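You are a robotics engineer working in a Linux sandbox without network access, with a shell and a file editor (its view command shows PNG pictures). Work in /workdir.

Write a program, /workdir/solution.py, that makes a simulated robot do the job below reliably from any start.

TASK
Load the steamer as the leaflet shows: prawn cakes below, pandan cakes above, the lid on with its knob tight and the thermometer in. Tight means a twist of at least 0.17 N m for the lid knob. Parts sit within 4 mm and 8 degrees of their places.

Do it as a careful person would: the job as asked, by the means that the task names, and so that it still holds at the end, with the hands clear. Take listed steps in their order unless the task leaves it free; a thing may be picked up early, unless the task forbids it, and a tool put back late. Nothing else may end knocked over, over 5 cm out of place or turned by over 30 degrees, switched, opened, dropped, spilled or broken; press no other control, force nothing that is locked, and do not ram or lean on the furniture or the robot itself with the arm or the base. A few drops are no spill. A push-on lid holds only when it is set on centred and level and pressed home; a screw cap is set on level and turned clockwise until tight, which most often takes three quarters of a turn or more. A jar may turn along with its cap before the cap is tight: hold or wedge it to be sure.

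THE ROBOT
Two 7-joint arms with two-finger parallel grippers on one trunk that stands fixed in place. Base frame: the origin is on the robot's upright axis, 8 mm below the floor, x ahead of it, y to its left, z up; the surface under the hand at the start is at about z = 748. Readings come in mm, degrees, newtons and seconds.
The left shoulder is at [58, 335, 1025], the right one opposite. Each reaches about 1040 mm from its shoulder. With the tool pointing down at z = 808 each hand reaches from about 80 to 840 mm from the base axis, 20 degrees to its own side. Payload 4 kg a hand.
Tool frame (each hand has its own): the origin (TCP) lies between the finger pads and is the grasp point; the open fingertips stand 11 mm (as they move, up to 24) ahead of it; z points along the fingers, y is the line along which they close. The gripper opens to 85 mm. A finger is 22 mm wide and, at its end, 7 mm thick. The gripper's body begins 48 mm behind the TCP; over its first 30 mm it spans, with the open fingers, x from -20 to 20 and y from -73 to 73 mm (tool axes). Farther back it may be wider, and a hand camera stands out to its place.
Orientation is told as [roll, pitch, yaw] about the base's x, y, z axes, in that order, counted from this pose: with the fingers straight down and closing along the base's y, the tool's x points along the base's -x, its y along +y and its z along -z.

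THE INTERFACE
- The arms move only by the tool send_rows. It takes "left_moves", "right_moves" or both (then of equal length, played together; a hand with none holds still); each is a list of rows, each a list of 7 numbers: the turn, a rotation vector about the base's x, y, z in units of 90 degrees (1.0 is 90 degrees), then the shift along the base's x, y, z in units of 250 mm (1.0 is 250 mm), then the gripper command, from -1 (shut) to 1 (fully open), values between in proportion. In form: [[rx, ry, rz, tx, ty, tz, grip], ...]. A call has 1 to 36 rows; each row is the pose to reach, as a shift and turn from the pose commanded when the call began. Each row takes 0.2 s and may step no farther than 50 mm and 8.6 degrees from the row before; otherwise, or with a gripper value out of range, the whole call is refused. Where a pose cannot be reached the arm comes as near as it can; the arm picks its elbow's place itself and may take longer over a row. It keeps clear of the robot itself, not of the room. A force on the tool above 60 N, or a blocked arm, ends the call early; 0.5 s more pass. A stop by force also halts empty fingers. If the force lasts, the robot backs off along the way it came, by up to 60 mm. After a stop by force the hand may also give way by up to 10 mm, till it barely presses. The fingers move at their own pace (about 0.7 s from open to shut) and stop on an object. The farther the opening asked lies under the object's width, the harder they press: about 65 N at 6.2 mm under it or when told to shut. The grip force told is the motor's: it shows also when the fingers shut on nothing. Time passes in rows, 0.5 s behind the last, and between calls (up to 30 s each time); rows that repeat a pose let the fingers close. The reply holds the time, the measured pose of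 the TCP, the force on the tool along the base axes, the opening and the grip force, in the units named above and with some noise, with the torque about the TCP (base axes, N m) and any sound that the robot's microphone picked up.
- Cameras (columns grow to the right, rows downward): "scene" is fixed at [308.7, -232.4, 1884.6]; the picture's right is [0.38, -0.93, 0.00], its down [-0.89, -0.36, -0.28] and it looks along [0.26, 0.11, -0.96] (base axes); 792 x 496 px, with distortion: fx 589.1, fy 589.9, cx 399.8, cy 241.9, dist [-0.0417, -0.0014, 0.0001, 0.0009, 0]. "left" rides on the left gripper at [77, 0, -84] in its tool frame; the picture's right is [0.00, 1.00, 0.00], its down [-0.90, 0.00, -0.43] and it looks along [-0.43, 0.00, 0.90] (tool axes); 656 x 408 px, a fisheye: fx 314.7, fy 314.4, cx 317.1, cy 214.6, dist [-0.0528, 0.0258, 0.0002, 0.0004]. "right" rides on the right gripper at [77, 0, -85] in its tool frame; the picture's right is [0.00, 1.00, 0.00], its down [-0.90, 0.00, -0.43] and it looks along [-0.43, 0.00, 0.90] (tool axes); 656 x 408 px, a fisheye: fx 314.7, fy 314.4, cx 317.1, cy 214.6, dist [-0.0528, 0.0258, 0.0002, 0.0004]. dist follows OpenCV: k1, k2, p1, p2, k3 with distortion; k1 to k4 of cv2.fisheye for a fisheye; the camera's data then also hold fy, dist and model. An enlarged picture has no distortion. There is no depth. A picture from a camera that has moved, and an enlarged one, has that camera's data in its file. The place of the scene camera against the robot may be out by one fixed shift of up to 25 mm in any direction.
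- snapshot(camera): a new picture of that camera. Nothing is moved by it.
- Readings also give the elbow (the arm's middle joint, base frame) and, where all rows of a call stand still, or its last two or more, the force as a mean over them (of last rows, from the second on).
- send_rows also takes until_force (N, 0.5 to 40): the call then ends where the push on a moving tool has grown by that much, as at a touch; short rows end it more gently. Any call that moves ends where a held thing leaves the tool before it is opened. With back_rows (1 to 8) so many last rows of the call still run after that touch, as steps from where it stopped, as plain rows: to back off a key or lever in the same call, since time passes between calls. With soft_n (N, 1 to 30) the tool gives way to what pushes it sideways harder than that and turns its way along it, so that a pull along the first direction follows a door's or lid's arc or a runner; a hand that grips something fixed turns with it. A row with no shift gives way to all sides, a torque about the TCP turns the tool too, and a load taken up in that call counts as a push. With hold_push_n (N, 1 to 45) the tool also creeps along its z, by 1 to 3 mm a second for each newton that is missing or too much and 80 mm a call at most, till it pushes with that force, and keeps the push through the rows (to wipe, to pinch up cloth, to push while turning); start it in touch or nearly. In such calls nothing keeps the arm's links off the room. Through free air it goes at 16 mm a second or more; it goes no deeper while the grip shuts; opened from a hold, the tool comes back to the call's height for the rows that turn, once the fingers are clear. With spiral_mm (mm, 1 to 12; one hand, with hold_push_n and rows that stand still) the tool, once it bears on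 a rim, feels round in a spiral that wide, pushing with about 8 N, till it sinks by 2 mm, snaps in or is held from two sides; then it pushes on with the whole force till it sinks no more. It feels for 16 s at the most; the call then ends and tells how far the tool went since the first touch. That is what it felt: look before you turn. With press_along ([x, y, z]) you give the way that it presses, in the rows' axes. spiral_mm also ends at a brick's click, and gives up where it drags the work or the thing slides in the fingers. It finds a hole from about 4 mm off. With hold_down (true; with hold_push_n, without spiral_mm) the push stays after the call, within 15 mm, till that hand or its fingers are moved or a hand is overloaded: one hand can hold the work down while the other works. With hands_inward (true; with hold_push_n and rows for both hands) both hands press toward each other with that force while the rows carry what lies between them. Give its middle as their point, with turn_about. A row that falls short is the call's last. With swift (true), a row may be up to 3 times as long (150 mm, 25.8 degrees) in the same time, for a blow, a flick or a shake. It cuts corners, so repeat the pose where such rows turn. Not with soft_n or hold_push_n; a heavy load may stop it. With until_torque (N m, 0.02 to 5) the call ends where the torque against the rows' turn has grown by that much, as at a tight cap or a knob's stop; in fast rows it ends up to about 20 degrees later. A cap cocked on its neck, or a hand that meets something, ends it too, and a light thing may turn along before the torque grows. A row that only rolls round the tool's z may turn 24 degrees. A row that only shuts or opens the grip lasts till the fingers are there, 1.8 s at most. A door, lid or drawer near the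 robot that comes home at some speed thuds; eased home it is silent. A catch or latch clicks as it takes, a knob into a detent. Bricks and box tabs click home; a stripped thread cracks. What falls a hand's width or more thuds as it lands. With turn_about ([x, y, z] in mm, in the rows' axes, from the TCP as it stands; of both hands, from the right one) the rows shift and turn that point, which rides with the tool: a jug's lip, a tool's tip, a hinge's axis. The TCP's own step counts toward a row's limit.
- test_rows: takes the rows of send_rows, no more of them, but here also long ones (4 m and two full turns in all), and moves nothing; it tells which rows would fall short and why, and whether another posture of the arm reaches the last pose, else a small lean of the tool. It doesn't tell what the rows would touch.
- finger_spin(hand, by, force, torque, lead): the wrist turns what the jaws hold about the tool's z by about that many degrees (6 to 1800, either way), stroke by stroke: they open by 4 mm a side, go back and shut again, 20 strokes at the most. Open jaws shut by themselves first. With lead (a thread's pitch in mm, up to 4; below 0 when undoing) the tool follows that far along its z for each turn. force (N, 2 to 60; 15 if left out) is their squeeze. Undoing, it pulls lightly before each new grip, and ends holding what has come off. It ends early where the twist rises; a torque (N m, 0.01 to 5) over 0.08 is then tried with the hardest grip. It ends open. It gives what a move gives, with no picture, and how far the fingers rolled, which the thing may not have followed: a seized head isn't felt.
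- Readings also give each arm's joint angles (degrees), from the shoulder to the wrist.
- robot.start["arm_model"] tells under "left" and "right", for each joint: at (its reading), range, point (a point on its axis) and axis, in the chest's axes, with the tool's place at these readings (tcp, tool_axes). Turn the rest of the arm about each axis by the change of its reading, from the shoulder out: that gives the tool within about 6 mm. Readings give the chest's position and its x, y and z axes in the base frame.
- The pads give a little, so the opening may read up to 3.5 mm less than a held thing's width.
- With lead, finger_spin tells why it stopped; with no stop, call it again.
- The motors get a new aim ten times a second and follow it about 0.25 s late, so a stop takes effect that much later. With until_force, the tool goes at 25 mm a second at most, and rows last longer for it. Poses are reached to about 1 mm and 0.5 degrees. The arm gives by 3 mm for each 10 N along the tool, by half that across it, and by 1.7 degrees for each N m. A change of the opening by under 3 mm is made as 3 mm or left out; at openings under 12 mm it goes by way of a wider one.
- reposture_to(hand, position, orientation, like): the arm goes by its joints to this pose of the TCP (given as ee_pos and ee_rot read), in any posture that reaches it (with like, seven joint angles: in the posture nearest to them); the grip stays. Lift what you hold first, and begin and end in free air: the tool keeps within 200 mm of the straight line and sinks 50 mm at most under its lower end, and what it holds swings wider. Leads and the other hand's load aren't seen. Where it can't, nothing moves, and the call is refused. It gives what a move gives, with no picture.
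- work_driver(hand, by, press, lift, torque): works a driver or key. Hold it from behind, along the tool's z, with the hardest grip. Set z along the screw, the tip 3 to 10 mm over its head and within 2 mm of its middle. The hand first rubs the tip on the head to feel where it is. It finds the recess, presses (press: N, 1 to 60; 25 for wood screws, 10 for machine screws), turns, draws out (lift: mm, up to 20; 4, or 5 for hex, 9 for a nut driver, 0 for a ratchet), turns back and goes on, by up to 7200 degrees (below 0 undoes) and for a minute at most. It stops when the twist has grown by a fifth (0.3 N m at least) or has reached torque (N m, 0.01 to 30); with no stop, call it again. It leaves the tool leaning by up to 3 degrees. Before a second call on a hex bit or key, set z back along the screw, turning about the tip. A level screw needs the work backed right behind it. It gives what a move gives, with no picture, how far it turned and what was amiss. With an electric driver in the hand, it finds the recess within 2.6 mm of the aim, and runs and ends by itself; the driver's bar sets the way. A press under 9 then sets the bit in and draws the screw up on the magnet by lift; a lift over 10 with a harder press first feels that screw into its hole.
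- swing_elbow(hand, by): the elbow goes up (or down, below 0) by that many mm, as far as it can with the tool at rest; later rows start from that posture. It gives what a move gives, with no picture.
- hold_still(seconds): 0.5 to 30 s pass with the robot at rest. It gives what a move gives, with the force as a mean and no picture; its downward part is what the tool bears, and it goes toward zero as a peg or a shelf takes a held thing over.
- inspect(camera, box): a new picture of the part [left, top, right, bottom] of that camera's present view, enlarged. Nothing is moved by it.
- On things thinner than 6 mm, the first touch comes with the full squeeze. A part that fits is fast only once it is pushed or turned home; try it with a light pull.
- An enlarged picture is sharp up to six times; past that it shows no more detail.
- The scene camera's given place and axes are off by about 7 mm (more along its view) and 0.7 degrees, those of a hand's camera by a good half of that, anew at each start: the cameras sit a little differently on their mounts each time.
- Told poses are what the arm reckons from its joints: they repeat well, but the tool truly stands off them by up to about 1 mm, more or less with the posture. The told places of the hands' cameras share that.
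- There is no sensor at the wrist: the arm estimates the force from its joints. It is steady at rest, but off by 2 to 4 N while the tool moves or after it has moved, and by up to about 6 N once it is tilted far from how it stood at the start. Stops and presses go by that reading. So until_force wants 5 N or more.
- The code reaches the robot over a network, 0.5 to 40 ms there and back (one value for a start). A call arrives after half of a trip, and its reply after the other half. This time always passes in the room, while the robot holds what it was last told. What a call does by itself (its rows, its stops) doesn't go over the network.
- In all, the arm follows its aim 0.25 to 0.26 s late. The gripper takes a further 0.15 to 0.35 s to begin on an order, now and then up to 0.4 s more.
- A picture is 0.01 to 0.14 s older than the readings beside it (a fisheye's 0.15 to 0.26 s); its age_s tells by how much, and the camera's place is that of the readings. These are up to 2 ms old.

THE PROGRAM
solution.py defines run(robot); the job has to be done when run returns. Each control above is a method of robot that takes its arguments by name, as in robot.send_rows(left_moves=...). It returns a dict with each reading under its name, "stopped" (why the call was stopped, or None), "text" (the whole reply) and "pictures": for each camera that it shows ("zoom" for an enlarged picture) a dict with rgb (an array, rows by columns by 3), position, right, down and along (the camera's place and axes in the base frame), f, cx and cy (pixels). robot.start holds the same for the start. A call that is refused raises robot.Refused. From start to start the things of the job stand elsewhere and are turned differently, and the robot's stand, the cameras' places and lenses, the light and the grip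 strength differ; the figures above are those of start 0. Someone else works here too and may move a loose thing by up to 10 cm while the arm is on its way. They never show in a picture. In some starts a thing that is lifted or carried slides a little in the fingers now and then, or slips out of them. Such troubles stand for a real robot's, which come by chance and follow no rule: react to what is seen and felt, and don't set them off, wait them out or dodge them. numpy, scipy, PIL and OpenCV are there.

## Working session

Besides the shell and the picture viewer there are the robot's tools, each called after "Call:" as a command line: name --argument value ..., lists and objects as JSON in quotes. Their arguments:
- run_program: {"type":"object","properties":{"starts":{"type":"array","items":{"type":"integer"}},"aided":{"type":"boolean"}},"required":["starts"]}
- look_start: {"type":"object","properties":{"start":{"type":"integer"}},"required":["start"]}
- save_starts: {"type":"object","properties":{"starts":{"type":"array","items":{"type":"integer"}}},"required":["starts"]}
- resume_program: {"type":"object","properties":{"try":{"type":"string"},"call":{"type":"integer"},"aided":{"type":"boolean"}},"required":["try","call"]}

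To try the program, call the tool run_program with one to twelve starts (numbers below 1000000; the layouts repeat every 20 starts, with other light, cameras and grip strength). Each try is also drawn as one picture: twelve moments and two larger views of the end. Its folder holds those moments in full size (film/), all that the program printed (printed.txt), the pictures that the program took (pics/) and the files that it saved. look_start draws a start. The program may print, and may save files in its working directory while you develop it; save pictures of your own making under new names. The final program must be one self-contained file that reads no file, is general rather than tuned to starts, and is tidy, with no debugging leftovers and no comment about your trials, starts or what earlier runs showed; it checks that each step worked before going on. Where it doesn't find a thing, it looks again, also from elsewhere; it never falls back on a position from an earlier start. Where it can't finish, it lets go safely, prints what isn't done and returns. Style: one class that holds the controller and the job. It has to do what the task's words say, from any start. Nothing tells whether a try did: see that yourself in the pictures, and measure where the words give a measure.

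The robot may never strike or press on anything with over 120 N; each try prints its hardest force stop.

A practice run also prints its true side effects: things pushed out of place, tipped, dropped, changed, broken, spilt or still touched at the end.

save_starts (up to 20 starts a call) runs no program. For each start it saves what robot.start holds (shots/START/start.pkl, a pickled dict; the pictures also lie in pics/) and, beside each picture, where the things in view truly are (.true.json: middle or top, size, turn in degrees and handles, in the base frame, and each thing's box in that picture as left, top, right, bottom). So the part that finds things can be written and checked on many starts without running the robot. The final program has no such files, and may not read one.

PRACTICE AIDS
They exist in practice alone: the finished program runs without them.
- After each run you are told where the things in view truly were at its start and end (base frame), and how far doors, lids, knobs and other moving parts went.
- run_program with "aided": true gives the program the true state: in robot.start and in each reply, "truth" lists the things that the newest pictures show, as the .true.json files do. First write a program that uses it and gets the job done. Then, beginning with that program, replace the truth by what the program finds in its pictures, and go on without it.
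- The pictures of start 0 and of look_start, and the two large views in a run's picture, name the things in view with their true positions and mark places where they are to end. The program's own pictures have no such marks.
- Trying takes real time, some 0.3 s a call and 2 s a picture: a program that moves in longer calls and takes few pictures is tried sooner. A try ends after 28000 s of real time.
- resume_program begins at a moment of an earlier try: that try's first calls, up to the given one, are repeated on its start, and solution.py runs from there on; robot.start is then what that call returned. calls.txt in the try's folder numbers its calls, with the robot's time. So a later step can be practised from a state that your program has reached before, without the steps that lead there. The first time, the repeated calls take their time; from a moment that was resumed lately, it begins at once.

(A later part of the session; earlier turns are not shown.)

```bash
cd /workdir && sed -n 1,400p dev/p3.py
```

```text
class SteamerLoader:
    """Controls the two arms and loads the steamer. A setback raises RuntimeError, and the step is tried again."""

    def __init__(self, robot):
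        self.robot, self.readings = robot, robot.start
        self.aim = {hand: self.reckon(hand) for hand in SIDE}
        self.opening = {hand: 85 for hand in SIDE}
        self.mount = {hand: np.zeros(6) for hand in SIDE}
        self.tier_views = {}
        self.table = 740.0                        # rough until the cameras have measured it
        self.parts = {}                           # by name; a held part keeps the place it was taken from
        self.held = {}                            # by hand: the part's name, place and axes in the tool's frame
        self.numbers = count(1)
        self.handled = None                       # the cake that was last reached for
        self.clutter = np.zeros((0, 3))
        self.free_spots = [np.array([550.0, 350, 0])]  # no furniture stands to the right of these
        self.top = "pot"                          # the steamer's uppermost part
        self.yaw = -90.0                          # where the lid's grommet is to point
        self.screwed = 0                          # how far the knob has been turned
        self.attempt = 0                          # how often the present step has been tried before
        self.vacated = {hand: [] for hand in SIDE}  # where large parts have left room on the table

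    # ------------------------------------------------------------ moving

    def read(self, hand, name):
        return np.array(self.readings[f"{hand}_{name}"], float)

    def pose(self, hand):
        axes = Rotation.from_euler("xyz", self.read(hand, "ee_rot"), degrees=True).as_matrix() @ tool(180)
        return self.read(hand, "ee_pos"), axes

    def reckon(self, hand):
        """The hand's coordinates, with the heading wound as far as its wrist is."""
        at, axes = self.pose(hand)
        return coordinates(at, axes, bearing(at - SHOULDER[hand]) - SIDE[hand] * self.read(hand, "joint angles")[6])

    def play(self, hand, stops, shift=45, twist=8.4, **limits):
        """Goes through the stops. Returns whether one of the limits ended the move early."""
        way = [row for a, b in zip([self.aim[hand], *stops], stops) for row in steps(a, b, shift, twist)]
        while way:
            start, start_axes = pose_at(self.aim[hand])
            rows = ([*turn_of(axes @ start_axes.T) / 90, *(at - start) / 250, self.opening[hand] / 42.5 - 1]
                    for at, axes in map(pose_at, way[:36]))
            rows = np.array(list(takewhile(lambda row: norm(row[:3]) < 1.9, rows)))
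            self.readings = self.robot.send_rows(**{f"{hand}_moves": rows.tolist()}, **limits)
            self.aim[hand], way = way[len(rows) - 1], way[len(rows):]
            stopped = self.readings["stopped"]
            if stopped or "out of reach" in self.readings["text"]:
                self.aim[hand] = coordinates(*self.pose(hand), self.aim[hand][6])
                way = way and steps(self.aim[hand], way[0], shift, twist) + way[1:]
            if hand in self.held and not self.grips(hand):
                raise RuntimeError(f"the {self.part_with(hand)} slipped out of the {hand} hand")
            if stopped and not limits:
                raise RuntimeError(stopped)
            if stopped:
                return True
        return False

    def move(self, hand, at=None, axes=None, by=0, pause=0, **options):
        """Moves straight to a pose or by a shift, and stays there for some rows."""
        now, now_axes = pose_at(self.aim[hand])
        goal = coordinates((now if at is None else at) + by, now_axes if axes is None else axes, self.aim[hand][6])
        return self.play(hand, [goal] * (1 + pause), **options)

    def set_opening(self, hand, opening):
        self.opening[hand] = opening
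        self.move(hand)

    def grips(self, hand):
        return self.read(hand, "opening") > self.opening[hand] + 0.8

    def route(self, hand, goal):
        """Stops on the way to the goal that rise no higher than it takes to clear what stands there."""
        way = np.array([self.aim[hand], *steps(self.aim[hand], goal, 30, 8)])
        body, cylinders = hand_points(self.opening[hand]), self.obstacles()
        if hand in self.held:
            name, offset, turned = self.held[hand]
            shape = self.parts[name].shape
            load = offset + np.vstack([ring(shape.radius, 0, 20)[:, :3], Z * shape.height]) @ turned.T
            body = np.vstack([body, np.pad(load, [(0, 0), (0, 1)])])
            if not shape.rests:
                way[:, 3:6] = turn(np.outer(way[:, 6] - goal[6], Z)) @ goal[3:6]
        for stop in way:
            stop[:3] -= overreach(hand, *pose_at(stop))
            points = stop[:3] + body[:, :3] @ pose_at(stop)[1].T
            aside = Y * min(0, (self.room_on_left(points) - body[:, 3]).min())
            near = cdist((points + aside)[:, :2], cylinders[:, :2]) < cylinders[:, 3] + body[:, 3:] + 14
            tops = np.where(near, cylinders[:, 2], 0).max(1, initial=self.table + 44)
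            stop[:3] += aside + Z * max(0, (tops + body[:, 3] + 14 - points[:, 2]).max())
        heights = maximum_filter1d(way[:, 2], 3)
        way[:, 2] = np.minimum(np.maximum.accumulate(heights), np.maximum.accumulate(heights[::-1])[::-1])
        way[:, :3] -= [overreach(hand, *pose_at(stop)) for stop in way]
        return [*way, goal]

    def travel(self, hand, at, axes, opening=None):
        """Goes to a pose in free air."""
        self.opening[hand] = opening or self.opening[hand]
        goal = coordinates(at - overreach(hand, at, axes), axes, bearing(at - SHOULDER[hand]))
        self.play(hand, self.route(hand, goal) + [goal])
        reached = coordinates(*self.pose(hand), goal[6])
        if norm(reached - goal) > 1.6:
            self.aim[hand] = reached
            self.play(hand, [goal, goal])
        if norm(coordinates(*self.pose(hand), goal[6]) - goal) > 10:
            raise RuntimeError(f"the {hand} arm does not get to its pose")

    def middle(self):
        return self.parts["pot"].at[1] if "pot" in self.parts else 0

    def park(self, hand):
        """Takes the hand out of the other one's way."""
        at = np.array([520, self.middle() + SIDE[hand] * 410, self.table + 240])
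        at[1] += min(0, self.room_on_left(at[None])[0] - 95)
        if norm(self.aim[hand][:3] - at) > 30:
            self.unwind(hand)
            self.travel(hand, at, tool(0))

    def unwind(self, hand):
        """Brings a wound-up arm back to its usual posture. A wrist that has flipped over is straightened for that."""
        joints = self.read(hand, "joint angles")
        if joints[[1, 5]].min() < 0 or abs(joints[[2, 4]]).max() > 55:
            lean, at = 45 * (joints[5] < 0), self.aim[hand][:3]
            high = np.array([520 + 3 * lean, SIDE[hand] * np.clip(SIDE[hand] * at[1], 220, 300), 1110])
            with suppress(self.robot.Refused):
                self.play(hand, self.route(hand, coordinates(high, tool(0, lean), 0)))
                self.readings = self.robot.reposture_to(hand=hand, position=high.tolist(),
                                                        orientation=[0, int(lean), 180], like=HOME_JOINTS)
            self.aim[hand] = self.reckon(hand)

    def make_ready(self, hand):
        self.park(OTHER[hand])
        self.unwind(hand)

    # ------------------------------------------------------------ choosing poses

    def obstacles(self, least=0):
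        """Cylinders (x, y, top, radius) around the known parts of at least that radius."""
        rows = [(0, 0, 0, 0)]
        for name, part in self.parts.items():
            if part.shape.radius >= least and all(name != load[0] for load in self.held.values()):
                bulk = np.array(part.shape.bulk)
                rows.append(np.column_stack([part.at + bulk[:, :3] @ part.axes.T, bulk[:, 3]]))
        return np.vstack(rows)

    def room_on_left(self, points):
        """Furniture may stand right beside the table, so the hands go no farther left than the job's things."""
        spots = np.array(self.free_spots)
        return (spots[:, 1] - 0.15 * abs(points[:, :1] - spots[:, 0])).max(1) - points[:, 1]

    def easiest(self, hand, poses, opening=85, penalties=0):
        """The pose that suits the arm best and leaves the hand most room, and its cost."""
        body, cylinders, costs = hand_points(opening), self.obstacles(), []
        cylinders = cylinders[norm(cylinders[:, :2] - poses[0][0][:2]) < 400]
        clutter = self.clutter[norm(self.clutter - poses[0][0]) < 170]
        clutter = np.pad(flat(clutter) + Z * (self.table + 44), [(0, 0), (0, 1)])
        finger = body[:, 3] == 0
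        for at, axes in poses:
            points = at + body[:, :3] @ axes.T
            gaps = gaps_to(points, cylinders)
            gaps[np.ix_(finger, norm(cylinders[:, :2] - points[finger, :2].mean(0)) < cylinders[:, 3])] = 99
            gaps = np.minimum(gaps.min(1, initial=99), self.room_on_left(points))
            gaps = np.minimum(gaps, points[:, 2] - self.table + 99 * finger) - body[:, 3]
            unknown = gaps_to(points, clutter).min(1, initial=99) - body[:, 3]
            costs.append(strain(hand, at, axes) + sum(excess(10, gaps[group].min(), 1) + excess(10, unknown[group].min(), 1.4)
                                                      for group in (finger, ~finger)))
        costs = np.add(costs, penalties)
        return poses[costs.argmin()], costs.min()

    # ------------------------------------------------------------ looking

    def picture(self, hand, at=None, radius=0):
        """The hand camera's whole view, or the enlarged surroundings of a point."""
        tcp, axes = self.pose(hand)
        if at is None:
            pic = self.robot.snapshot(camera=hand)["pictures"][hand]
        else:
            view = remounted(camera_at(self.robot.start["pictures"][hand], tcp + axes @ EYE, axes @ EYE_AXES), self.mount[hand])
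            middle, half = project(view, at), view["f"] * radius / norm(at - view["position"])
            corners = np.clip(np.add([middle.real, middle.imag], [[-half], [half]]), 0, view["rgb"].shape[1::-1])
            pic = self.robot.inspect(camera=hand, box=corners.astype(int).ravel().tolist())["pictures"]["zoom"]
        opening = self.read(hand, "opening") + 5 * (hand in self.held)
        return remounted({**pic, "hand": (tcp, axes, opening)}, self.mount[hand])

    def look_down(self, hand, at, distance, headings=range(-90, 91, 30), leans=range(-5, 46, 10)):
        """Aims the camera at a point, from straight above if the arm can."""
        ahead, options = bearing(at - SHOULDER[hand]), list(product(headings, leans))
        poses = [(at - axes @ (EYE + distance * EYE_AXES[:, 2]), axes) for axes in (tool(ahead + a, b) for a, b in options)]
        self.make_ready(hand)
        pose, _ = self.easiest(hand, poses, penalties=[((lean - 25) / 6) ** 2 for _, lean in options])
        self.travel(hand, *pose, 85)

    def sweep(self, hand, rounds, first=()):
        """Pictures of the hand's side of the table; each round looks from other places."""
        changes = np.take([(0, 0, 0), (70, 50, -45), (-60, -40, 30)], rounds, axis=0, mode="wrap")
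        views = [(change + view) * [1, SIDE[hand], SIDE[hand]] + Y * self.middle() for change in changes for view in VANTAGES[hand]]
        for x, y, heading in [(*spot[:2], 0) for spot in first] + views:
            self.look_down(hand, np.array([x, y, self.table]), 390, [heading, heading - 45 * SIDE[hand]])
            yield self.picture(hand)

    def hidden(self, pic, points, margin, least):
        """Whether the lines of sight to these points pass near a known part of at least that radius."""
        cylinders, eye = self.obstacles(least), pic["position"]
        slopes = (points - eye) / (points[:, 2:] - eye[2])
        return np.any([gaps_to(eye + slopes * (self.table + z - eye[2]), cylinders).min(1) < margin
                       for z in (0, 20, 40, 70, 100, 140, 180, 220, 260) if self.table + z < eye[2]], axis=0)

    def remember(self, name, part):
        self.parts[name] = part
        self.free_spots.append(part.at + Y * (part.shape.radius + 36))
        return part

    def note_cakes(self, pic):
        middles = circles(pic, 23.3, self.table + 26, 0.5)
        for middle in middles[~self.hidden(pic, middles, 3, 50)][:20]:
            cup = fit(pic, CUP, [(middle - Z * 26, UPRIGHT)], 3, SLIDE)
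            plain = angle(Z, pic["position"] - middle) < 47 and in_sight(pic, middle + ring(20, 0, 12)[:, :3]).all()
            if plain and cup.score > 0.55 and flavour_of(pic, cup):
                known = [name for name, part in self.parts.items() if part.shape is CUP and norm(part.at - cup.at) < 40]
                self.remember(known[0] if known else f"{flavour_of(pic, cup)} cake {next(self.numbers)}", cup)

    def note_clutter(self, pic):
        def plain(points):
            return (unit(pic["position"] - points) @ Z > 0.84) & in_sight(pic, points)

        points = clutter_in(pic, self.table)[0]
        points = points[plain(points)]
        self.clutter = np.vstack([self.clutter[~plain(self.clutter)], points[~self.hidden(pic, points, 9, 0)]])

    def look_closely(self, hand, shape, at):
        """Measures a part from above, if it is there. One that rests flat gets the height of its level."""
        small, levels = shape.radius < 50, self.table + LEVELS
        level = levels[abs(levels - at[2]).argmin()] if self.on_steamer(at) else self.table
        at, middle = flat(at) + Z * level, flat(at) + Z * (level + shape.height / 2)
        self.look_down(hand, middle, 230 if small else 260)
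        part = locate(self.picture(hand, middle, 60 if small else 145), shape, at, 25, SLIDE_TURN if shape is POT else FREE)
        if part.score < 0.45:
            return None
        if small:
            self.look_down(hand, part.at, 230, leans=ASLANT)     # a slanting view tells it from things of another height
            again = fit(self.picture(hand, part.at, 60), shape, [(part.at, part.axes)], 8, SLIDE_TURN)
            return part if again.score > 0.45 and norm(again.at - part.at) < 3 else None
        if abs(part.at[2] - level) < 4 and angle(part.axes[:, 2], Z) < 1.5:
            return part._replace(at=flat(part.at) + Z * level, axes=turn(Z * bearing(part.axes[:, 0])))
        return part if abs(part.at[2] - level) < 30 else None

    def likely_places(self, hand, pic, shape):
        """Where in the job's part of the table the hand's present view seems to show such a part, the likeliest first."""
        def best(guesses, least):
            return [flat(f.at) + Z * self.table for f in sorted(guesses, key=lambda f: -f.score)[:4] if f.score > least]

        places = candidates(pic, shape, self.table)
        mine = SIDE[hand] * places[:, 1] > -30 if shape is TIER else abs(places[:, 1] - self.middle()) < 720
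        within_reach = (abs(places[:, 0] - 600) < 380) & (self.room_on_left(places) > -20)
        places = places[mine & within_reach & ~self.hidden(pic, places, 3, 0)][:12]
        places = best([locate(pic, shape, at, 22, SLIDE_TURN) for at in places], 0.3)
        if shape.radius > 50:
            return places
        return best([locate(self.picture(hand, at + Z * 15, 55), shape, at, 25, SLIDE_TURN) for at in places], 0.5)

    def spot(self, hand, pic, shape):
        """Such a part, if a closer look bears out that the picture shows one."""
        return next(filter(None, (self.look_closely(hand, shape, at) for at in self.likely_places(hand, pic, shape))), None)

    def examine(self, hand, name, *shapes):
        """Measures a part of one of these shapes where it was last seen, or else searches the table for it."""
        last = self.parts.get(name)
        for shape in shapes:
            if part := last and self.look_closely(hand, shape, last.at):
                return self.remember(name, part)
        if name == self.top != "pot":
            raise RuntimeError(f"the {name} is not to be seen on the steamer")
        self.parts.pop(name, None)
        for number, shape in product(range(3), shapes):
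            for pic in self.sweep(hand, [number], [last.at] if last and not number else []):
                if part := self.spot(hand, pic, shape):
                    return self.remember(name, part)
        raise RuntimeError(f"the {name} is nowhere to be seen")

    def on_steamer(self, at):
        return "pot" in self.parts and norm(flat(at - self.parts["pot"].at)) < POT.radius

    def to_centre(self, part, most):
        """The shift, of that length at most, that brings a part over the pot's middle."""
        shift = flat(self.parts["pot"].at - part.at)
        return unit(shift) * min(norm(shift), most)

    # ------------------------------------------------------------ handling

    def in_hand(self, hand):
        (at, axes), (name, offset, turned) = self.pose(hand), self.held[hand]
        return self.parts[name]._replace(at=at + axes @ offset, axes=axes @ turned)

    def hold(self, hand, name, part):
        at, axes = self.pose(hand)
        self.held[hand] = name, (part.at - at) @ axes, axes.T @ part.axes

    def part_with(self, hand):
        part, name = self.in_hand(hand), self.held.pop(hand)[0]
        self.parts[name] = part
        return name

    def holding(self, hand, at, axes):
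        """The tool pose that brings the held part to this pose."""
        _, offset, turned = self.held[hand]
        return at - axes @ turned.T @ offset, axes @ turned.T

    def close_on(self, hand, name, part):
        self.parts[name] = part
        self.set_opening(hand, part.shape.grip.firm)
        if not self.grips(hand) or self.read(hand, "opening") > part.shape.grip.loose - 4:
            self.set_opening(hand, part.shape.grip.wide)
            raise RuntimeError(f"the fingers did not close on the {name}")
        self.hold(hand, name, part)

    def opening_for(self, part):
        return part.shape.grip.loose if self.on_steamer(part.at) else part.shape.grip.wide

    def grasp(self, hand, name, at, axes):
        """Takes a part with the tool at this pose, after a last look from just above it."""
        part = self.parts[name]
        self.make_ready(hand)
        self.travel(hand, at - 48 * axes[:, 2], axes, self.opening_for(part))
        pic = self.picture(hand, part.at, 50) if part.shape.radius < 20 else self.picture(hand)
        seen = fit(pic, part.shape, [(part.at, part.axes)], 8, SLIDE_TURN)
        if seen.score < 0.35:
            raise RuntimeError(f"the {name} is not where it was")
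        if part.shape.rests:
            seen = part
        at = at + seen.at - part.at
        if self.move(hand, at - 30 * axes[:, 2], until_force=8) or self.move(hand, at, until_force=8):
            self.move(hand, by=-30 * axes[:, 2])
            raise RuntimeError(f"the fingers met something at the {name}")
        self.close_on(hand, name, seen)
        self.move(hand, by=Z * 24, shift=8)

    def regard(self, hand):
        """Measures how the part sits in the fingers, in which it may have slid."""
        part, (tcp, axes) = self.in_hand(hand), self.pose(hand)
        pic = self.picture(hand, tcp + 14 * axes[:, 2], 40) if part.shape.radius < 50 else self.picture(hand)
        seen = in_fingers(pic, part)
        if seen.score < 0.3:
            raise RuntimeError(f"the {self.held[hand][0]} does not sit in the fingers as it should")
        self.hold(hand, self.held[hand][0], seen)

    def seat(self, hand, at, axes, depth):
        """Lowers the held part by touch; where it does not sink into its place, tries again just beside."""
        tcp, turned = self.holding(hand, at, axes)
        for aside in [0 * Z, *1.5 * toward(np.arange(0, 360, 60))]:
            if self.move(hand, tcp + aside + Z * (depth + 4), turned, until_force=10):
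                break
            self.move(hand, tcp + aside - Z * 2, shift=2.5, until_force=6)
            if self.pose(hand)[0][2] - tcp[2] < depth * 0.55:
                return
            self.move(hand, by=Z * 4)
        self.move(hand, by=Z * 20)
        raise RuntimeError(f"the {self.held[hand][0]} does not go into its place")

    def release(self, hand):
        self.set_opening(hand, self.parts[self.part_with(hand)].shape.grip.loose)
        self.move(hand, by=Z * 36, shift=12, pause=1)

    def set_down(self, hand, at, axes):
        self.travel(hand, *self.holding(hand, at + Z * 30, axes))
        self.move(hand, by=Z * -22, until_force=8)
        self.move(hand, by=Z * -10, shift=2, until_force=5)
        self.release(hand)

    def put_back(self, hand):
        """Sets the held part down where it was taken from."""
        self.unwind(hand)
        part = self.parts[self.held[hand][0]]
        poses = [self.holding(hand, part.at, turn(Z * a) @ part.axes) for a in range(0, 360, 12)]
        self.set_down(hand, part.at, self.easiest(hand, poses, part.shape.grip.loose)[0][1] @ self.held[hand][2])

    def carry(self, hand, name, place, by):
        """Takes an upright part and seats it at the place, turned by that angle or one that comes to the same."""
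        part, plans = self.parts[name], []
        shape = part.shape
        leans = (0, 12, -12) if shape.radius > 50 else (0, 12, 22, 32, -15)
        for lean, side, first in product(leans, (1, -1)[:1 + bool(shape.grip.out)], range(0, shape.period, 12)):
            headings = np.arange(first, 360, shape.period)
            (pick, cost), (put, more) = (self.easiest(hand, [grip_pose(shape, at, a, lean, side) for a in turns], shape.grip.wide)
                                         for at, turns in ((part.at, headings), (place + Z * 24, headings + by)))
            plans.append((cost + more + (lean / 8) ** 2, pick, put))
        _, pick, put = min(plans, key=lambda plan: plan[0])
        axes = put[1] @ pick[1].T @ turn(Z * bearing(part.axes[:, 0]))
        self.grasp(hand, name, *pick)
        if shape.radius > 50 and not self.on_steamer(part.at):
            self.vacated[hand].append(part.at)
        self.travel(hand, *self.holding(hand, place + Z * 26, axes))
        self.regard(hand)
        if shape is KNOB:
            place = self.steady_top(self.picture(hand)).at + Z * KNOB_SEAT
        self.seat(hand, place, axes, NESTING)
        self.release(hand)

    def grip_across(self, hand, part, slant):
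        """The easiest grip across the width of a lying part, its axis at that slant to the fingers, and its cost."""
```

```bash
cd /workdir && sed -n 400,800p dev/p3.py
```

```text
        """The easiest grip across the width of a lying part, its axis at that slant to the fingers, and its cost."""
        floor = self.parts[self.top].at[2] + PLATE if self.on_steamer(part.at) else self.table
        poses, body = [], hand_points(part.shape.grip.loose)
        for roll in range(0, 360, 6):
            axes = part.axes @ turn(Z * roll) @ turn(Y * -slant)
            at, up = part.at - 14 * axes[:, 2], Z - axes[2, 1] * axes[:, 1]
            if angle(axes[:, 2], -Z) < 51 and abs(axes[2, 1]) < 0.45:
                lowest = (at + body[body[:, 3] == 0, :3] @ axes.T)[:, 2].min()
                poses.append((at + up / up[2] * max(0, floor + 3 - lowest), axes))
        penalties = [(angle(axes[:, 2], -Z) / 12) ** 2 + (axes[2, 1] / 0.07) ** 2 for _, axes in poses]
        return self.easiest(hand, poses, self.opening_for(part), penalties) if poses else (None, np.inf)

    def set_upright(self, name):
        """Sets a fallen part on the table, as nearly upright as a hand can turn it."""
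        part, plans = self.parts[name], []
        heights, tilts = np.transpose(part.shape.rests)
        for hand in SIDE:
            spots = self.vacated[hand] + [part.at] * (not self.on_steamer(part.at))
            if not spots or SIDE[hand] * (self.middle() - part.at[1]) > 150:
                continue
            picks = {slant: self.grip_across(hand, part, slant) for slant in range(-180, 180, 5)}
            for lean in range(-50, 66, 5):
                poses = [(flat(spot) + Z * (self.table + heights[0]) - 14 * axes[:, 2], axes)
                         for spot in spots for axes in (tool(a, lean) for a in range(0, 360, 15))]
                put, more = self.easiest(hand, poses, part.shape.grip.wide)
                for slant, (pick, cost) in picks.items():
                    plans.append((cost + more + (angle(put[1] @ turn(Y * slant) @ Z, Z) / 9) ** 2, hand, pick, put))
        _, hand, pick, (at, axes) = min(plans, key=lambda plan: plan[0])
        self.grasp(hand, name, *pick)
        turned = axes @ self.held[hand][2]
        self.set_down(hand, flat(at + 14 * axes[:, 2]) + Z * (self.table + np.interp(angle(turned[:, 2], Z), tilts, heights)), turned)

    def steady_top(self, pic):
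        """The steamer's uppermost part as this picture, taken from just above it, shows it."""
        top = self.parts[self.top]
        seen = fit(pic, top.shape, [(top.at, top.axes)], 10, SLIDE)
        if seen.score < 0.2:
            raise RuntimeError("the steamer is not where it was")
        return seen

    # ------------------------------------------------------------ the job: each step returns True once it is seen done

    def view_tier(self, hand, name):
        """Looks at a tier from several sides, which tells how the camera sits on the hand."""
        tier, views = self.examine(hand, name, TIER), []
        middle = tier.at + Z * 12
        for heading, lean, distance in ((0, 25, 330), (75, 35, 230), (75, 5, 210), (-75, 0, 210)):
            self.look_down(hand, middle, distance, [SIDE[hand] * heading], [lean])
            pic = self.picture(hand, middle, 95)
            views.append((pic, fit(pic, TIER, [(tier.at + Z * z, tier.axes) for z in range(-10, 11, 2)], 20, FREE, tries=3)))
        self.tier_views[hand] = views
        return min(seen.score for _, seen in views) > 0.4 and mount_errors([views])[2] < 0.7

    def survey(self):
        errors, self.table, _ = mount_errors(list(self.tier_views.values()))
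        self.mount = dict(zip(self.tier_views, errors))
        self.parts = {name: part._replace(at=flat(part.at) + Z * self.table) for name, part in self.parts.items()}
        pot = self.examine("right", "pot", POT)
        pics = [pic for hand in ("right", "left") for pic in self.sweep(hand, [0])]
        self.parts.update({f"leaflet {k}": leaflet for k, leaflet in enumerate(leaflets_in(pics, pot.at))})
        for note, pic in product((self.note_cakes, self.note_clutter), pics):
            note(pic)
        return True

    def stack(self, hand, name, shape):
        """Sets a tier or the lid on the steamer, centred over the pot and turned like it."""
        if not self.brought(name):
            base = self.examine(hand, self.top, self.parts[self.top].shape if self.top in self.parts else POT)
            turned = wrap(bearing(base.axes[:, 0]) - self.yaw, base.shape.period)
            self.yaw += turned * (base.shape is POT or abs(turned) > 5)
        base, part = self.parts[self.top], self.examine(hand, name, shape)
        place = base.at + self.to_centre(base, 0.9) + Z * (base.shape.height - NESTING)
        by = wrap(self.yaw - bearing(part.axes[:, 0]), shape.period)
        if norm(part.at - place) > 2.8 or angle(part.axes[:, 2], Z) > 1.5 or abs(by) > (7 if shape is LID else 4):
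            return self.carry(hand, name, place, by)
        self.top = name
        return True

    def lacks(self, flavour):
        return sum(flavour in name for name in self.parts) < len(HOLES)

    def add_cake(self, kind, cup):
        self.remember(f"{kind} cake {next(self.numbers)}", cup)

    def fill(self, flavour):
        """Sets one more cake in the top tier, or first stands up one that has fallen over."""
        self.find_cakes(flavour)
        tier = self.parts[self.top]
        loaded = [part.at for name, part in self.parts.items() if name.startswith("loaded")]
        holes = [hole for hole in (HOLES + Z * CUP_SEAT) @ tier.axes.T if all(norm(tier.at + hole - at) > 20 for at in loaded)]
        if not holes:
            return True
        names = [name for name in self.parts if name.startswith(flavour)]
        if not names:
            raise RuntimeError(f"no more {flavour} cakes are to be seen")
        for self.handled in names:
            if self.parts[self.handled].shape is FALLEN_CUP:
                return self.set_upright(self.handled)
        hand, self.handled, *plan = self.plan_cake(names, holes)
        self.load_cake(hand, self.handled, *plan)

    def plan_cake(self, names, holes):
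        """Shares the holes out so that every cake can be brought to its own, and picks the easiest one."""
        middle, styles = self.parts[self.top].at, list(product(SIDE, (0, 12, 22, -15)))
        picks = {(name, hand, lean): self.easiest(hand, [grip_pose(CUP, self.parts[name].at, a, lean) for a in range(0, 360, 12)],
                                                  CUP.grip.wide, excess(SIDE[hand] * (middle - self.parts[name].at)[1], 100, 10))
                 for name in names for hand, lean in styles}
        puts = [{(hand, lean): self.easiest(hand, [grip_pose(CUP, middle + hole + Z * 54, bearing(hole) + a, lean) for a in (0, 180)],
                                            CUP.grip.loose, (lean / 8) ** 2) for hand, lean in styles} for hole in holes]
        costs = np.array([[[picks[(name, *style)][1] + put[style][1] for style in styles] for put in puts] for name in names])
        plans = []
        for cake, hole in zip(*linear_sum_assignment(costs.min(2))):
            name, (hand, lean) = names[cake], styles[costs[cake, hole].argmin()]
            pick, cost = picks[name, hand, lean]
            urgency = 1000 * self.on_steamer(self.parts[name].at) + 20 * self.on_steamer(self.aim[hand][:3]) - cost
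            plans.append((urgency, hand, name, holes[hole], pick, puts[hole][hand, lean][0]))
        return max(plans, key=lambda plan: plan[0])[1:]

    def load_cake(self, hand, name, hole, pick, put):
        self.grasp(hand, name, *pick)
        self.travel(hand, *put)
        self.regard(hand)
        place, axes = self.steady_top(self.picture(hand)).at + hole, self.in_hand(hand).axes
        self.seat(hand, place, turn(swing(axes[:, 2], Z)) @ axes, 10)
        self.release(hand)
        pic = self.picture(hand, place + Z * 20, 70)
        with suppress(RuntimeError):
            place = self.steady_top(pic).at + hole
        if not seated(pic, place):
            raise RuntimeError(f"the {name} does not sit in its hole")
        self.parts[f"loaded {name}"] = self.parts.pop(name)._replace(at=place)

    def find_cakes(self, flavour):
        """Looks for the cakes that are not known; one that was handled but not loaded may now lie anywhere."""
        last = self.parts.pop(self.handled, None)
        near = "right" if last and last.at[1] < self.middle() else "left"
        if last:
            self.check_tier(near, flavour)
        for hand, first in ((near, [last.at] if last else []), (OTHER[near], [])):
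            pics = self.sweep(hand, [self.attempt + 1], first)
            while self.lacks(flavour) and (pic := next(pics, None)):
                cup = self.spot(hand, pic, FALLEN_CUP)
                if cup and angle(cup.axes[:, 2], Z) > 25:
                    self.add_cake(flavour, cup)
                    self.note_clutter(self.picture(hand))
                else:
                    self.note_cakes(pic)

    def check_tier(self, hand, flavour):
        """Notes anew which cakes sit in the top tier's holes, and which lie in it otherwise."""
        tier = self.examine(hand, self.top, TIER)
        middle, holes = tier.at + Z * 30, HOLES @ tier.axes.T
        above = self.picture(hand, middle, 110)
        self.look_down(hand, middle, 240, leans=ASLANT)
        aslant = self.picture(hand, middle, 110)
        self.parts = {name: part for name, part in self.parts.items() if flavour not in name or not self.on_steamer(part.at)}
        taken = [place for place in tier.at + holes + Z * CUP_SEAT if seated(aslant, place)]
        for place in taken:
            self.add_cake(f"loaded {flavour}", Found(CUP, place, UPRIGHT, 1))
        spots = tier.at + Z * PLATE + np.vstack([holes, -holes, 0 * Z]) if self.lacks(flavour) else []
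        cups = [triangulate([above, aslant], locate(above, FALLEN_CUP, spot, 24, FREE)) for spot in spots]
        for cup in sorted(cups, key=lambda f: -f.score):
            if cup.score > 0.55 and self.lacks(flavour) and all(norm(cup.at - place - Z * 20) > 19 for place in taken):
                taken.append(cup.at - Z * 20)
                self.add_cake(flavour, cup if angle(cup.axes[:, 2], Z) > 13 else Found(CUP, taken[-1], UPRIGHT, 1))

    def brought(self, name):
        return name in self.parts and self.on_steamer(self.parts[name].at)

    def knob_on(self, seat):
        self.look_down("right", seat, 200, leans=ASLANT)
        seen = fit(self.picture("right", seat + Z * 15, 45), KNOB, [(seat, UPRIGHT)], 8, SLIDE)
        return seen.score > 0.4 and norm(seen.at - seat) < 5

    def set_knob(self):
        seat = self.parts["lid"].at + Z * KNOB_SEAT
        if self.brought("knob") and self.knob_on(seat):
            return True
        knob = self.examine("right", "knob", *((KNOB, FALLEN_KNOB) if self.attempt else (KNOB,)))
        self.note_clutter(self.picture("right"))
        if knob.shape is FALLEN_KNOB:
            return self.set_upright("knob")
        self.carry("right", "knob", seat, 0)

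    def tighten(self):
        """The left hand screws the knob down, while the right one holds the lid by its grommet."""
        lid = self.examine("right", "lid", KNOBBED_LID)
        seat, ahead = lid.at + Z * KNOB_SEAT, bearing(lid.at - SHOULDER["left"])
        short = norm(overreach("left", *grip_pose(KNOB, seat, 0)))
        lean, half = (short / 3.2, 50) if short > 11 else (0, 100)
        self.park("right")
        self.travel("left", *grip_pose(KNOB, seat + Z * 20, ahead - half, lean), KNOB.grip.loose)
        seat += np.mean([self.knob_offset(seat, heading, lean) for heading in (ahead - half, ahead + half)], 0)
        seat += self.hold_lid(lid)
        if self.round_knob(seat, ahead + half, lean, until_force=10):
            raise RuntimeError("the fingers met something at the knob")
        for _ in range(1300 // half):
            self.set_opening("left", KNOB.grip.firm)
            if not self.grips("left"):
                raise RuntimeError("the fingers did not close on the knob")
            if tight := self.stroke(seat - Z * 0.5, ahead - half, lean):
                break
            self.set_opening("left", 44)
            self.round_knob(seat, ahead + half, lean)
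        self.set_opening("right", 36)
        self.round_knob(seat, self.aim["left"][6] + wrap(self.yaw - bearing(lid.axes[:, 0])), lean)
        self.move("left", by=Z * -2)
        self.set_opening("left", 44)
        for hand in SIDE:
            self.move(hand, by=Z * 20, shift=10)
        self.screwed *= tight                     # a knob that never gets tight has not taken the thread
        return tight

    def hold_lid(self, lid):
        """Pinches the grommet and eases the lid up and off the tier's wall. Returns how far that has moved the knob."""
        at, axes = fork_pose(lid.at, bearing(lid.axes[:, 0]))
        self.travel("right", at + Z * 22, axes, 24)
        if self.move("right", at, shift=4, until_force=8) and self.aim["right"][2] > at[2] + 3:
            raise RuntimeError("the fingers met something at the grommet")
        self.set_opening("right", 0)
        if not self.grips("right"):
            raise RuntimeError("the fingers did not close on the grommet")
        shift = flat(self.parts["upper tier"].at - lid.at)
        shift = unit(shift) * min(norm(shift), 2) * (norm(shift) < 5)
        self.move("right", *fork_pose(lid.at + shift + Z * 3, bearing(lid.axes[:, 0])), shift=1.5)
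        return shift + Z * 2

    def sunk(self):
        return Z * THREAD_PITCH * min(self.screwed / 360, THREAD_TURNS)

    def round_knob(self, seat, heading, lean, **limits):
        """Takes the left hand round the knob's axis to that heading."""
        start = self.aim["left"][6]
        headings = np.linspace(start, heading, 2 + int(abs(heading - start) / 23))
        stops = [coordinates(*grip_pose(KNOB, seat - self.sunk(), a, lean), a) for a in headings]
        stopped = self.play("left", stops, twist=8.4 if lean else 23.5, **limits)
        self.screwed += (start - self.aim["left"][6]) * (self.opening["left"] <= KNOB.grip.firm)
        return stopped

    def knob_offset(self, seat, heading, lean):
        self.round_knob(seat + Z * 20, heading, lean)
        knob = fit(self.picture("left", seat + Z * 20, 40), KNOB, [(seat - self.sunk(), UPRIGHT)], 6, SLIDE)
        if knob.score < 0.4:
            raise RuntimeError("the knob is not where it was")
        return flat(knob.at - seat)

    def stroke(self, seat, end, lean):
        """Turns the gripped knob: briskly while the thread runs free, then by feel. Returns whether it is tight."""
        brisk = min(360 * THREAD_TURNS - 40 - self.screwed, self.aim["left"][6] - end)
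        if brisk > 1:
            self.round_knob(seat, self.aim["left"][6] - brisk, lean, until_torque=0.7)
        if self.aim["left"][6] < end + 1:
            return False
        self.set_opening("left", 0)
        self.set_opening("right", 19)
        if self.turn_by_feel(seat, end, lean):
            return True
        self.set_opening("right", 0)
        return False

    def turn_by_feel(self, seat, end, lean):
        """The twist shows in how far the loose grommet pushes the right hand aside, about 1 mm for 0.12 N m.

        The left arm gives way as well, and is aimed against that so that the lid stays centred.
        Weak fingers may slip on the tight knob, so a lesser twist that lasts will also do.
        """
        bias, strained = 0, 0
        while (heading := self.aim["left"][6]) > end + 1:
            give = (self.pose("right")[0] - self.aim["right"][:3]) @ toward(self.yaw - 90)
            strained += give > 1.6
            if give > 2.6 or strained > 9:
                self.round_knob(seat, heading + give + 1.5, lean)
                return True
            bias = np.clip(bias + 0.7 * flat(grip_pose(KNOB, seat, heading, lean)[0] - self.pose("left")[0]), -4, 4)
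            self.round_knob(seat + bias, heading - min(4, 3.9 - give), lean)
        return False

    def straighten_lid(self):
        """Eases the lid back by its knob if it has followed the tightening; lifted, it puts no twist on the thread."""
        lid = self.examine("right", "lid", KNOBBED_LID)
        by, shift = wrap(self.yaw - bearing(lid.axes[:, 0])), self.to_centre(lid, 3.5)
        if abs(by) < 4 and norm(shift) < 1.6 + self.attempt:
            return True
        knob = lid.at + Z * KNOB_SEAT - self.sunk()
        poses = [grip_pose(KNOB, knob + Z * 24, a, lean) for a in range(-60, 91, 15) for lean in (0, 12)]
        self.travel("right", *self.easiest("right", poses, KNOB.grip.loose)[0], KNOB.grip.loose)
        self.move("right", by=Z * -24, until_force=10)
        self.close_on("right", "knob", Found(KNOB, knob, UPRIGHT, 1))
        self.move("right", by=Z * 3, shift=1.5)
        self.move("right", *self.holding("right", knob + shift + Z * 3, turn(Z * by)), shift=1, twist=2)
        self.move("right", by=Z * -3, shift=1.5)
        self.release("right")

    def gauge_place(self):
        return self.parts["lid"].at + self.parts["lid"].axes @ GROMMET + Z * 6

    def insertion(self, offset, turned):
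        """The tool pose that holds the thermometer just over the grommet, with the hand away from the knob, and its cost."""
        above, headings = self.gauge_place() + Z * (GAUGE.height + 8), range(0, 360, 12)
        return self.easiest("right", [(above - tool(a) @ turned.T @ offset, tool(a) @ turned.T) for a in headings],
                            GAUGE.grip.loose, [excess(abs(wrap(a - self.yaw - 180)), 40, 3) for a in headings])

    def resting(self, slant):
        """How to stand the thermometer on its edge where another part has left room: the tool's axes, the dial's place, the cost."""
        plans = []
        for spot, heading, droop in product(self.vacated["right"], range(0, 360, 20), (0, 8)):
            gauge = Found(GAUGE, spot + Z * GAUGE.radius, turn(Z * heading) @ turn(Y * (90 - droop)), 1)
            put, cost = self.grip_across("right", gauge, slant)
            plans.append((put and put[1], gauge.at, cost + droop + (self.grip_across("right", gauge, -75)[1] if put else 0)))
        return min(plans, key=lambda plan: plan[2])

    def gauge_in(self):
        place = self.gauge_place()
        self.look_down("right", place, 170, leans=ASLANT)
        seen = fit(self.picture("right", place, 40), GAUGE, [(place + Z * z, tool(0)) for z in range(0, 21, 2)], 3, SHIFT, tries=11)
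        return seen.score > 0.4 and norm(seen.at - place) < 5

    def insert_gauge(self):
        """Takes the thermometer and puts it in; if it lies the wrong way for that, first stands it on its edge."""
        if self.brought("thermometer") and self.gauge_in():
            return True
        if self.attempt:
            self.examine("right", "lid", KNOBBED_LID)
        gauge, plans = self.examine("right", "thermometer", GAUGE), []
        self.note_clutter(self.picture("right"))
        for slant in range(-145, 146, 10):
            pick, cost = self.grip_across("right", gauge, slant)
            if pick and -90 < slant < -60:
                plans.append((cost + self.insertion(14 * Z, turn(Y * slant))[1] + ((slant + 75) / 8) ** 2, pick, slant, None))
            elif pick:
                *rest, more = self.resting(slant)
                plans.append((cost + more + 40, pick, slant, rest))
        _, pick, slant, rest = min(plans, key=lambda plan: plan[0])
        self.parts["thermometer"] = gauge._replace(axes=pick[1] @ turn(Y * slant))
        self.grasp("right", "thermometer", *pick)
        if rest:
            return self.set_down("right", rest[1], rest[0] @ self.held["right"][2])
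        self.travel("right", *self.insertion(*self.held["right"][1:])[0])
        self.regard("right")
        axes = self.in_hand("right").axes
        self.seat("right", self.gauge_place(), turn(swing(axes[:, 2], -Z)) @ axes, 30)
        self.release("right")

    def stand_back(self):
        for hand in SIDE:
            self.park(hand)
        return True

    def let_go(self, hand):
        """Frees the hand: what it carries is put back, anything else is let go of where it is."""
        for _ in range(3):
            try:
                if hand in self.held:
                    return self.put_back(hand)
                self.set_opening(hand, min(self.read(hand, "opening") + 8, 85))
                return self.move(hand, by=Z * 30, shift=15)
            except Exception as setback:
                print(f"Setback: {setback}")

    def persist(self, step, tries):
        for self.attempt in range(tries):
            try:
                if step():
                    return True
            except Exception as setback:
                print(f"Setback: {setback}")
                for hand in sorted(SIDE, key=lambda h: h in self.held):
                    self.let_go(hand)
        return False

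    def job(self):
        return [("measuring the left camera", partial(self.view_tier, "left", "lower tier"), 4),
                ("measuring the right camera", partial(self.view_tier, "right", "upper tier"), 4),
                ("surveying the table", self.survey, 3),
                ("the lower tier", partial(self.stack, "left", "lower tier", TIER), 7),
                ("the prawn cakes", partial(self.fill, "prawn"), 18),
                ("the upper tier", partial(self.stack, "right", "upper tier", TIER), 7),
                ("the pandan cakes", partial(self.fill, "pandan"), 18),
                ("the lid", partial(self.stack, "right", "lid", LID), 7),
                ("the knob", self.set_knob, 8),
                ("tightening the knob", self.tighten, 3),
                ("straightening the lid", self.straighten_lid, 4),
                ("the thermometer", self.insert_gauge, 9)]

    def run(self):
        job = self.job()
        while job and self.persist(*job[0][1:]):
            job.pop(0)
        self.persist(self.stand_back, 3)
        print("Not done: " + ", ".join(label for label, _, _ in job) if job else "The steamer is loaded.")


def run(robot):
    SteamerLoader(robot).run()
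```

```bash
cd /workdir && cat dev/h.py dev/mk.sh dev/mkr.py dev/x4.py dev/res.py dev/rg.sh dev/sub.py; ls runs | tail -20
```

```text
# ======== development harness
import sys, time, pickle, traceback
np.set_printoptions(precision=1,suppress=True,linewidth=220)
T0=time.time(); LOG=open('log.txt','w',1); _print=print; S={'n':0,'truth':None,'me':None,'calls':0}
def log(*a): _print('%4.0f %5.0f #%d'%(time.time()-T0,S['me'].readings['time_s'] if S['me'] else 0,S['calls']),*a,file=LOG)
def print(*a): log('PRINT',*a); _print(*a)
NAMES={id(POT):'steamer pot',id(TIER):'steamer tier',id(CUP):'cake',id(LID):'steamer lid',id(KNOBBED_LID):'steamer lid',id(KNOB):'lid knob',id(GAUGE):'thermometer',id(FALLEN_CUP):' cake',id(FALLEN_KNOB):' knob',id(LEAFLET):'leaflet'}
def versus(f):
    n=NAMES.get(id(f.shape),'?'); c=f.at+f.axes[:,2]*(15 if f.shape is GAUGE else f.shape.height/2+3*(f.shape.height<0))
    L=[t for t in S['truth'] or [] if t['name'].endswith(n)]
    s='%s %s yaw %.1f tilt %.1f score %.2f'%(n,f.at,bearing(f.axes[:,0]),angle(f.axes[:,2],-Z if f.shape is GAUGE else Z),f.score)
    if L:
        t=min(L,key=lambda t:norm(c-t['centre'])); s+=' ERR %s yaw %.1f ttilt %d'%(c-t['centre'],wrap(bearing(f.axes[:,0])-t['yaw'],f.shape.period) if f.shape.period>12 else 0,t['tilt'])
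    return s
def wrapf(name):
    g=globals()[name]
    def w(*a,**k):
        r=g(*a,**k); c=sys._getframe(1).f_code.co_name
        if c not in('locate','<listcomp>') or name=='locate': log('   ',name,c,versus(r))
        return r
    globals()[name]=w
wrapf('fit'); wrapf('locate')
class Counted:
    def __init__(s,r): s.r=r; s.start=r.start; s.Refused=r.Refused
    def __getattr__(s,k):
        def f(**kw): S['calls']+=1; return getattr(s.r,k)(**kw)
        return f
class Dev(SteamerLoader):
    def play(s,h,stops,*a,**k):
        f=sys._getframe(1); c=f.f_code.co_name+'<'+f.f_back.f_code.co_name
        try: return super().play(h,stops,*a,**k)
        finally:
            r=s.readings; ex=[l[:160] for l in r['text'].split('\n') if not l.startswith(('stops so','left_','right_','chest','time_s','left joints','right joints','stopped'))]
            e=coordinates(*s.pose(h),stops[-1][6])-stops[-1]
            log(h[0],c,s.pose(h)[0],'h%.0f l%.0f'%(s.aim[h][6],norm(s.aim[h][3:6])),'e',e[:3],'%.1f'%norm(e[3:]),'F',s.read(h,'contact_force'),'M%.2f'%s.read(h,'moment')[2],'o',r[h+'_opening'],r[h+'_gripper_force'],'j',np.round(r[h+'_joint angles']).astype(int),(r['stopped'] or '')[:110],ex or '',*(['GIVE',(s.pose('right')[0]-s.aim['right'][:3])[:2],s.read('right','contact_force')[0],'S%.0f'%s.screwed] if 'round_knob' in c else []))
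    def picture(s,h,*a):
        p=super().picture(h,*a); S['n']+=1; c=sys._getframe(1).f_code.co_name
        q={k:v for k,v in p.items() if k!='rgb'}; q['png']=cv2.imencode('.png',p['rgb'])[1]; q['truth']=S['truth']; q['table']=s.table; q['held']=s.in_hand(h)[1:3] if h in s.held else None; q['top']=s.parts[s.top][1:3] if s.top in s.parts else None
        pickle.dump(q,open('p%03d.pkl'%S['n'],'wb')); log('PIC',S['n'],h,c); return p
    def state(s):
        d={k:v for k,v in s.__dict__.items() if k not in('robot','readings','tier_views')}
        d['parts']={n:(NAMES[id(p.shape)],*p[1:]) for n,p in s.parts.items()}; d['lens']={h:{k:v for k,v in s.robot.start['pictures'][h].items() if k!='rgb'} for h in SIDE}; return d
    def persist(s,step,tries):
        S['step']=S.get('step',-1)+1; pickle.dump((S['calls'],S['step'],s.state()),open('state%d.pkl'%S['step'],'wb'))
        log('STEP',S['step'],getattr(step,'func',step).__name__); r=super().persist(step,tries)
        if S['step']==2:
            log('table',s.table,s.mount,'clutter',len(s.clutter))
            for n,p in s.parts.items(): log('   ',n,p.at,'%.2f'%p.score)
        return r
    def job(s): return super().job()[S.get('step',-1)+1:LAST]
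    def let_go(s,h):
        if sys.exc_info()[1]: log('TRACE',[f.name for f in traceback.extract_tb(sys.exc_info()[2])],sys.exc_info()[1])
        return super().let_go(h)
LAST=99; RESUME=None
def run(robot):
    r=Counted(robot)
    for k in('snapshot','inspect'):
        def f(k=k,**kw):
            S['calls']+=1; x=getattr(robot,k)(**kw); S['truth']=x.get('truth'); return x
        setattr(r,k,f)
    me=S['me']=Dev(r)
    if RESUME:
        import base64; R=pickle.loads(base64.b64decode(RESUME))
        S['calls'],step,d=R if isinstance(R,tuple) else R[min(R,key=lambda t:abs(t-robot.start['time_s']))]
        S['step']=step-1; sh={NAMES[id(x)]:x for x in(POT,TIER,CUP,KNOBBED_LID,LID,KNOB,GAUGE,LEAFLET)}
        r.start=dict(r.start,pictures={h:dict(v,rgb=np.zeros((408,656,3),np.uint8)) for h,v in d.pop('lens').items()})
        d['parts']={n:Found(sh[p[0]],*p[1:]) for n,p in d['parts'].items()}; me.__dict__.update(d)
        if 'last' in d: globals()['LAST']=d['last']
        if 'slipped' in d: h=d['slipped']; me.parts[me.handled]=me.parts[me.handled]._replace(at=me.pose(h)[0]-Z*35); me.let_go(h)
    try: me.run()
    except Exception: log(traceback.format_exc()); raise
    log('END cpu',time.process_time())
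#!/bin/bash
# usage: mk.sh [LAST] [statefile]   or   mk.sh final
cd /workdir
cat dev/p1.py dev/p2.py dev/p3.py > dev/sol.py
if [ "$1" = final ]; then cp dev/sol.py solution.py; else
cat dev/sol.py dev/h.py > solution.py
echo "LAST=${1:-99}" >> solution.py
if [ -n "$2" ]; then echo "RESUME='$(base64 -w0 $2)'" >> solution.py; python3 -c "import pickle;print('call',pickle.load(open('$2','rb'))[0])"; fi
fi
python3 -m py_compile solution.py && wc -l dev/sol.py
"""mkr.py run:step:last[:call] ... [x*.py]"""
import sys,pickle,base64,re,os,numpy as np
os.system('/workdir/dev/mk.sh'); R={}; extra=''
for a in sys.argv[1:]:
    if a.endswith('.py'): extra+=open('/workdir/dev/'+a).read(); continue
    run,step,last,*call=a.split(':'); D=f'/workdir/runs/{run}/'
    c,k,d=pickle.load(open(D+f'state{step}.pkl','rb')); d['last']=int(last); d['tag']=run
    if isinstance(d['vacated'],list): d['vacated']={'right':d['vacated'],'left':[pickle.load(open(D+'state3.pkl','rb'))[2]['parts']['lower tier'][1]]}
    if call:
        G=[np.array(re.search(r'\[(.*?)\]',l)[1].split(),float) for l in open(D+'log.txt') if 'fit grasp cake' in l and c<int(l.split()[2][1:])<int(call[0])]
        N=[min(d['parts'],key=lambda n:np.linalg.norm(d['parts'][n][1]-g)) for g in G]
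        for n in N[:-1]: d['parts'].pop(n)
        c=int(call[0]); d['handled']=N[-1]; d.pop('aim')
        d['slipped']={'l':'left','r':'right'}[next(l.split()[3] for l in open(D+'log.txt') if f' #{c} ' in l)]
    t=float(open(D+'calls.txt').readlines()[c-1].split()[1]); R[t]=(c,k,d); print(run,'call',c,t)
open('/workdir/solution.py','a').write("RESUME='%s'\n"%base64.b64encode(pickle.dumps(R)).decode()+extra)

_regard=Dev.regard; RNG=np.random.default_rng(); DROPS={}
def regard(s,h):
    sh=s.parts[s.held[h][0]].shape; k=S['step']
    if sh is KNOB and not DROPS.get(k) or sh is CUP and DROPS.get(k,0)<2 and RNG.random()<0.45:
        DROPS[k]=DROPS.get(k,0)+1; top=s.parts[s.top].at
        if sh is CUP and (RNG.random()<0.7 or not s.vacated[h]): at=top+toward(RNG.uniform(0,360))*RNG.uniform(20,88)+Z*RNG.uniform(75,100)
        else: at=s.vacated[h][0]+Z*RNG.uniform(60,110)
        ax=tool(s.aim[h][6],RNG.uniform(15,45))@s.held[h][2]
        s.travel(h,*s.holding(h,at,ax)); n=s.part_with(h); s.set_opening(h,62); log('DROP',n,at); raise RuntimeError('test drop of '+n)
    return _regard(s,h)
Dev.regard=regard
"""end state per run, from the pictures' truth (aided) """
import sys,glob,re
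for run in sys.argv[1:]:
    for d in sorted(glob.glob(f'/workdir/runs/{run}*')):
        step=0; out=[]
        for l in open(d+'/log.txt'):
            if ' STEP ' in l: step=int(l.split('STEP')[1].split()[0])
            if ' PRINT ' in l: out.append('%d%s %s'%(step,l.split()[2],l.split('PRINT')[1].strip().replace('Setback: ','')[:60]))
        print(d.split('/')[-1],l.split()[:3],*out,sep='; ')
#!/bin/bash
# rg.sh run from to [pattern] [width]
awk -v a=$2 -v b=$3 '{n=substr($3,2)+0} n>=a && n<=b' /workdir/runs/$1/log.txt | grep -v -E "seated.*score 0\.[0-3]|listcomp.*score 0\.[0-5]|note_cakes|likely_places.*score 0\.[0-4]" | grep -E "${4:-.}" | sed -E 's/^ *[0-9]+ +[0-9]+ //; s/ +/ /g; s/\[ /[/g; s/ \]/]/g; s/steamer //; s/stopped in row ([0-9]+) \((left|right) hand\): the force on the tool changed.*/TOUCH/; s/\. / /g; s/\.\]/]/g' | cut -c1-${5:-170}
def sub(f,a,b,n=1):
    f='/workdir/dev/'+f+'.py'; s=open(f).read(); assert s.count(a)==n,(f,a,s.count(a)); open(f,'w').write(s.replace(a,b))
def between(f,a,z,b):
    """replace from start of a up to (not including) z"""
    f='/workdir/dev/'+f+'.py'; s=open(f).read(); assert s.count(a)==1,(f,a,s.count(a)); i=s.index(a); j=s.index(z,i+len(a)); open(f,'w').write(s[:i]+b+s[j:])
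043_start302
043_start304
043_start308
043_start309
043_start310
043_start313
043_start314
043_start318
044_start308
045_start318
046_start304
047_start320
047_start321
047_start322
047_start323
047_start325
047_start326
047_start327
047_start329
tmp
```

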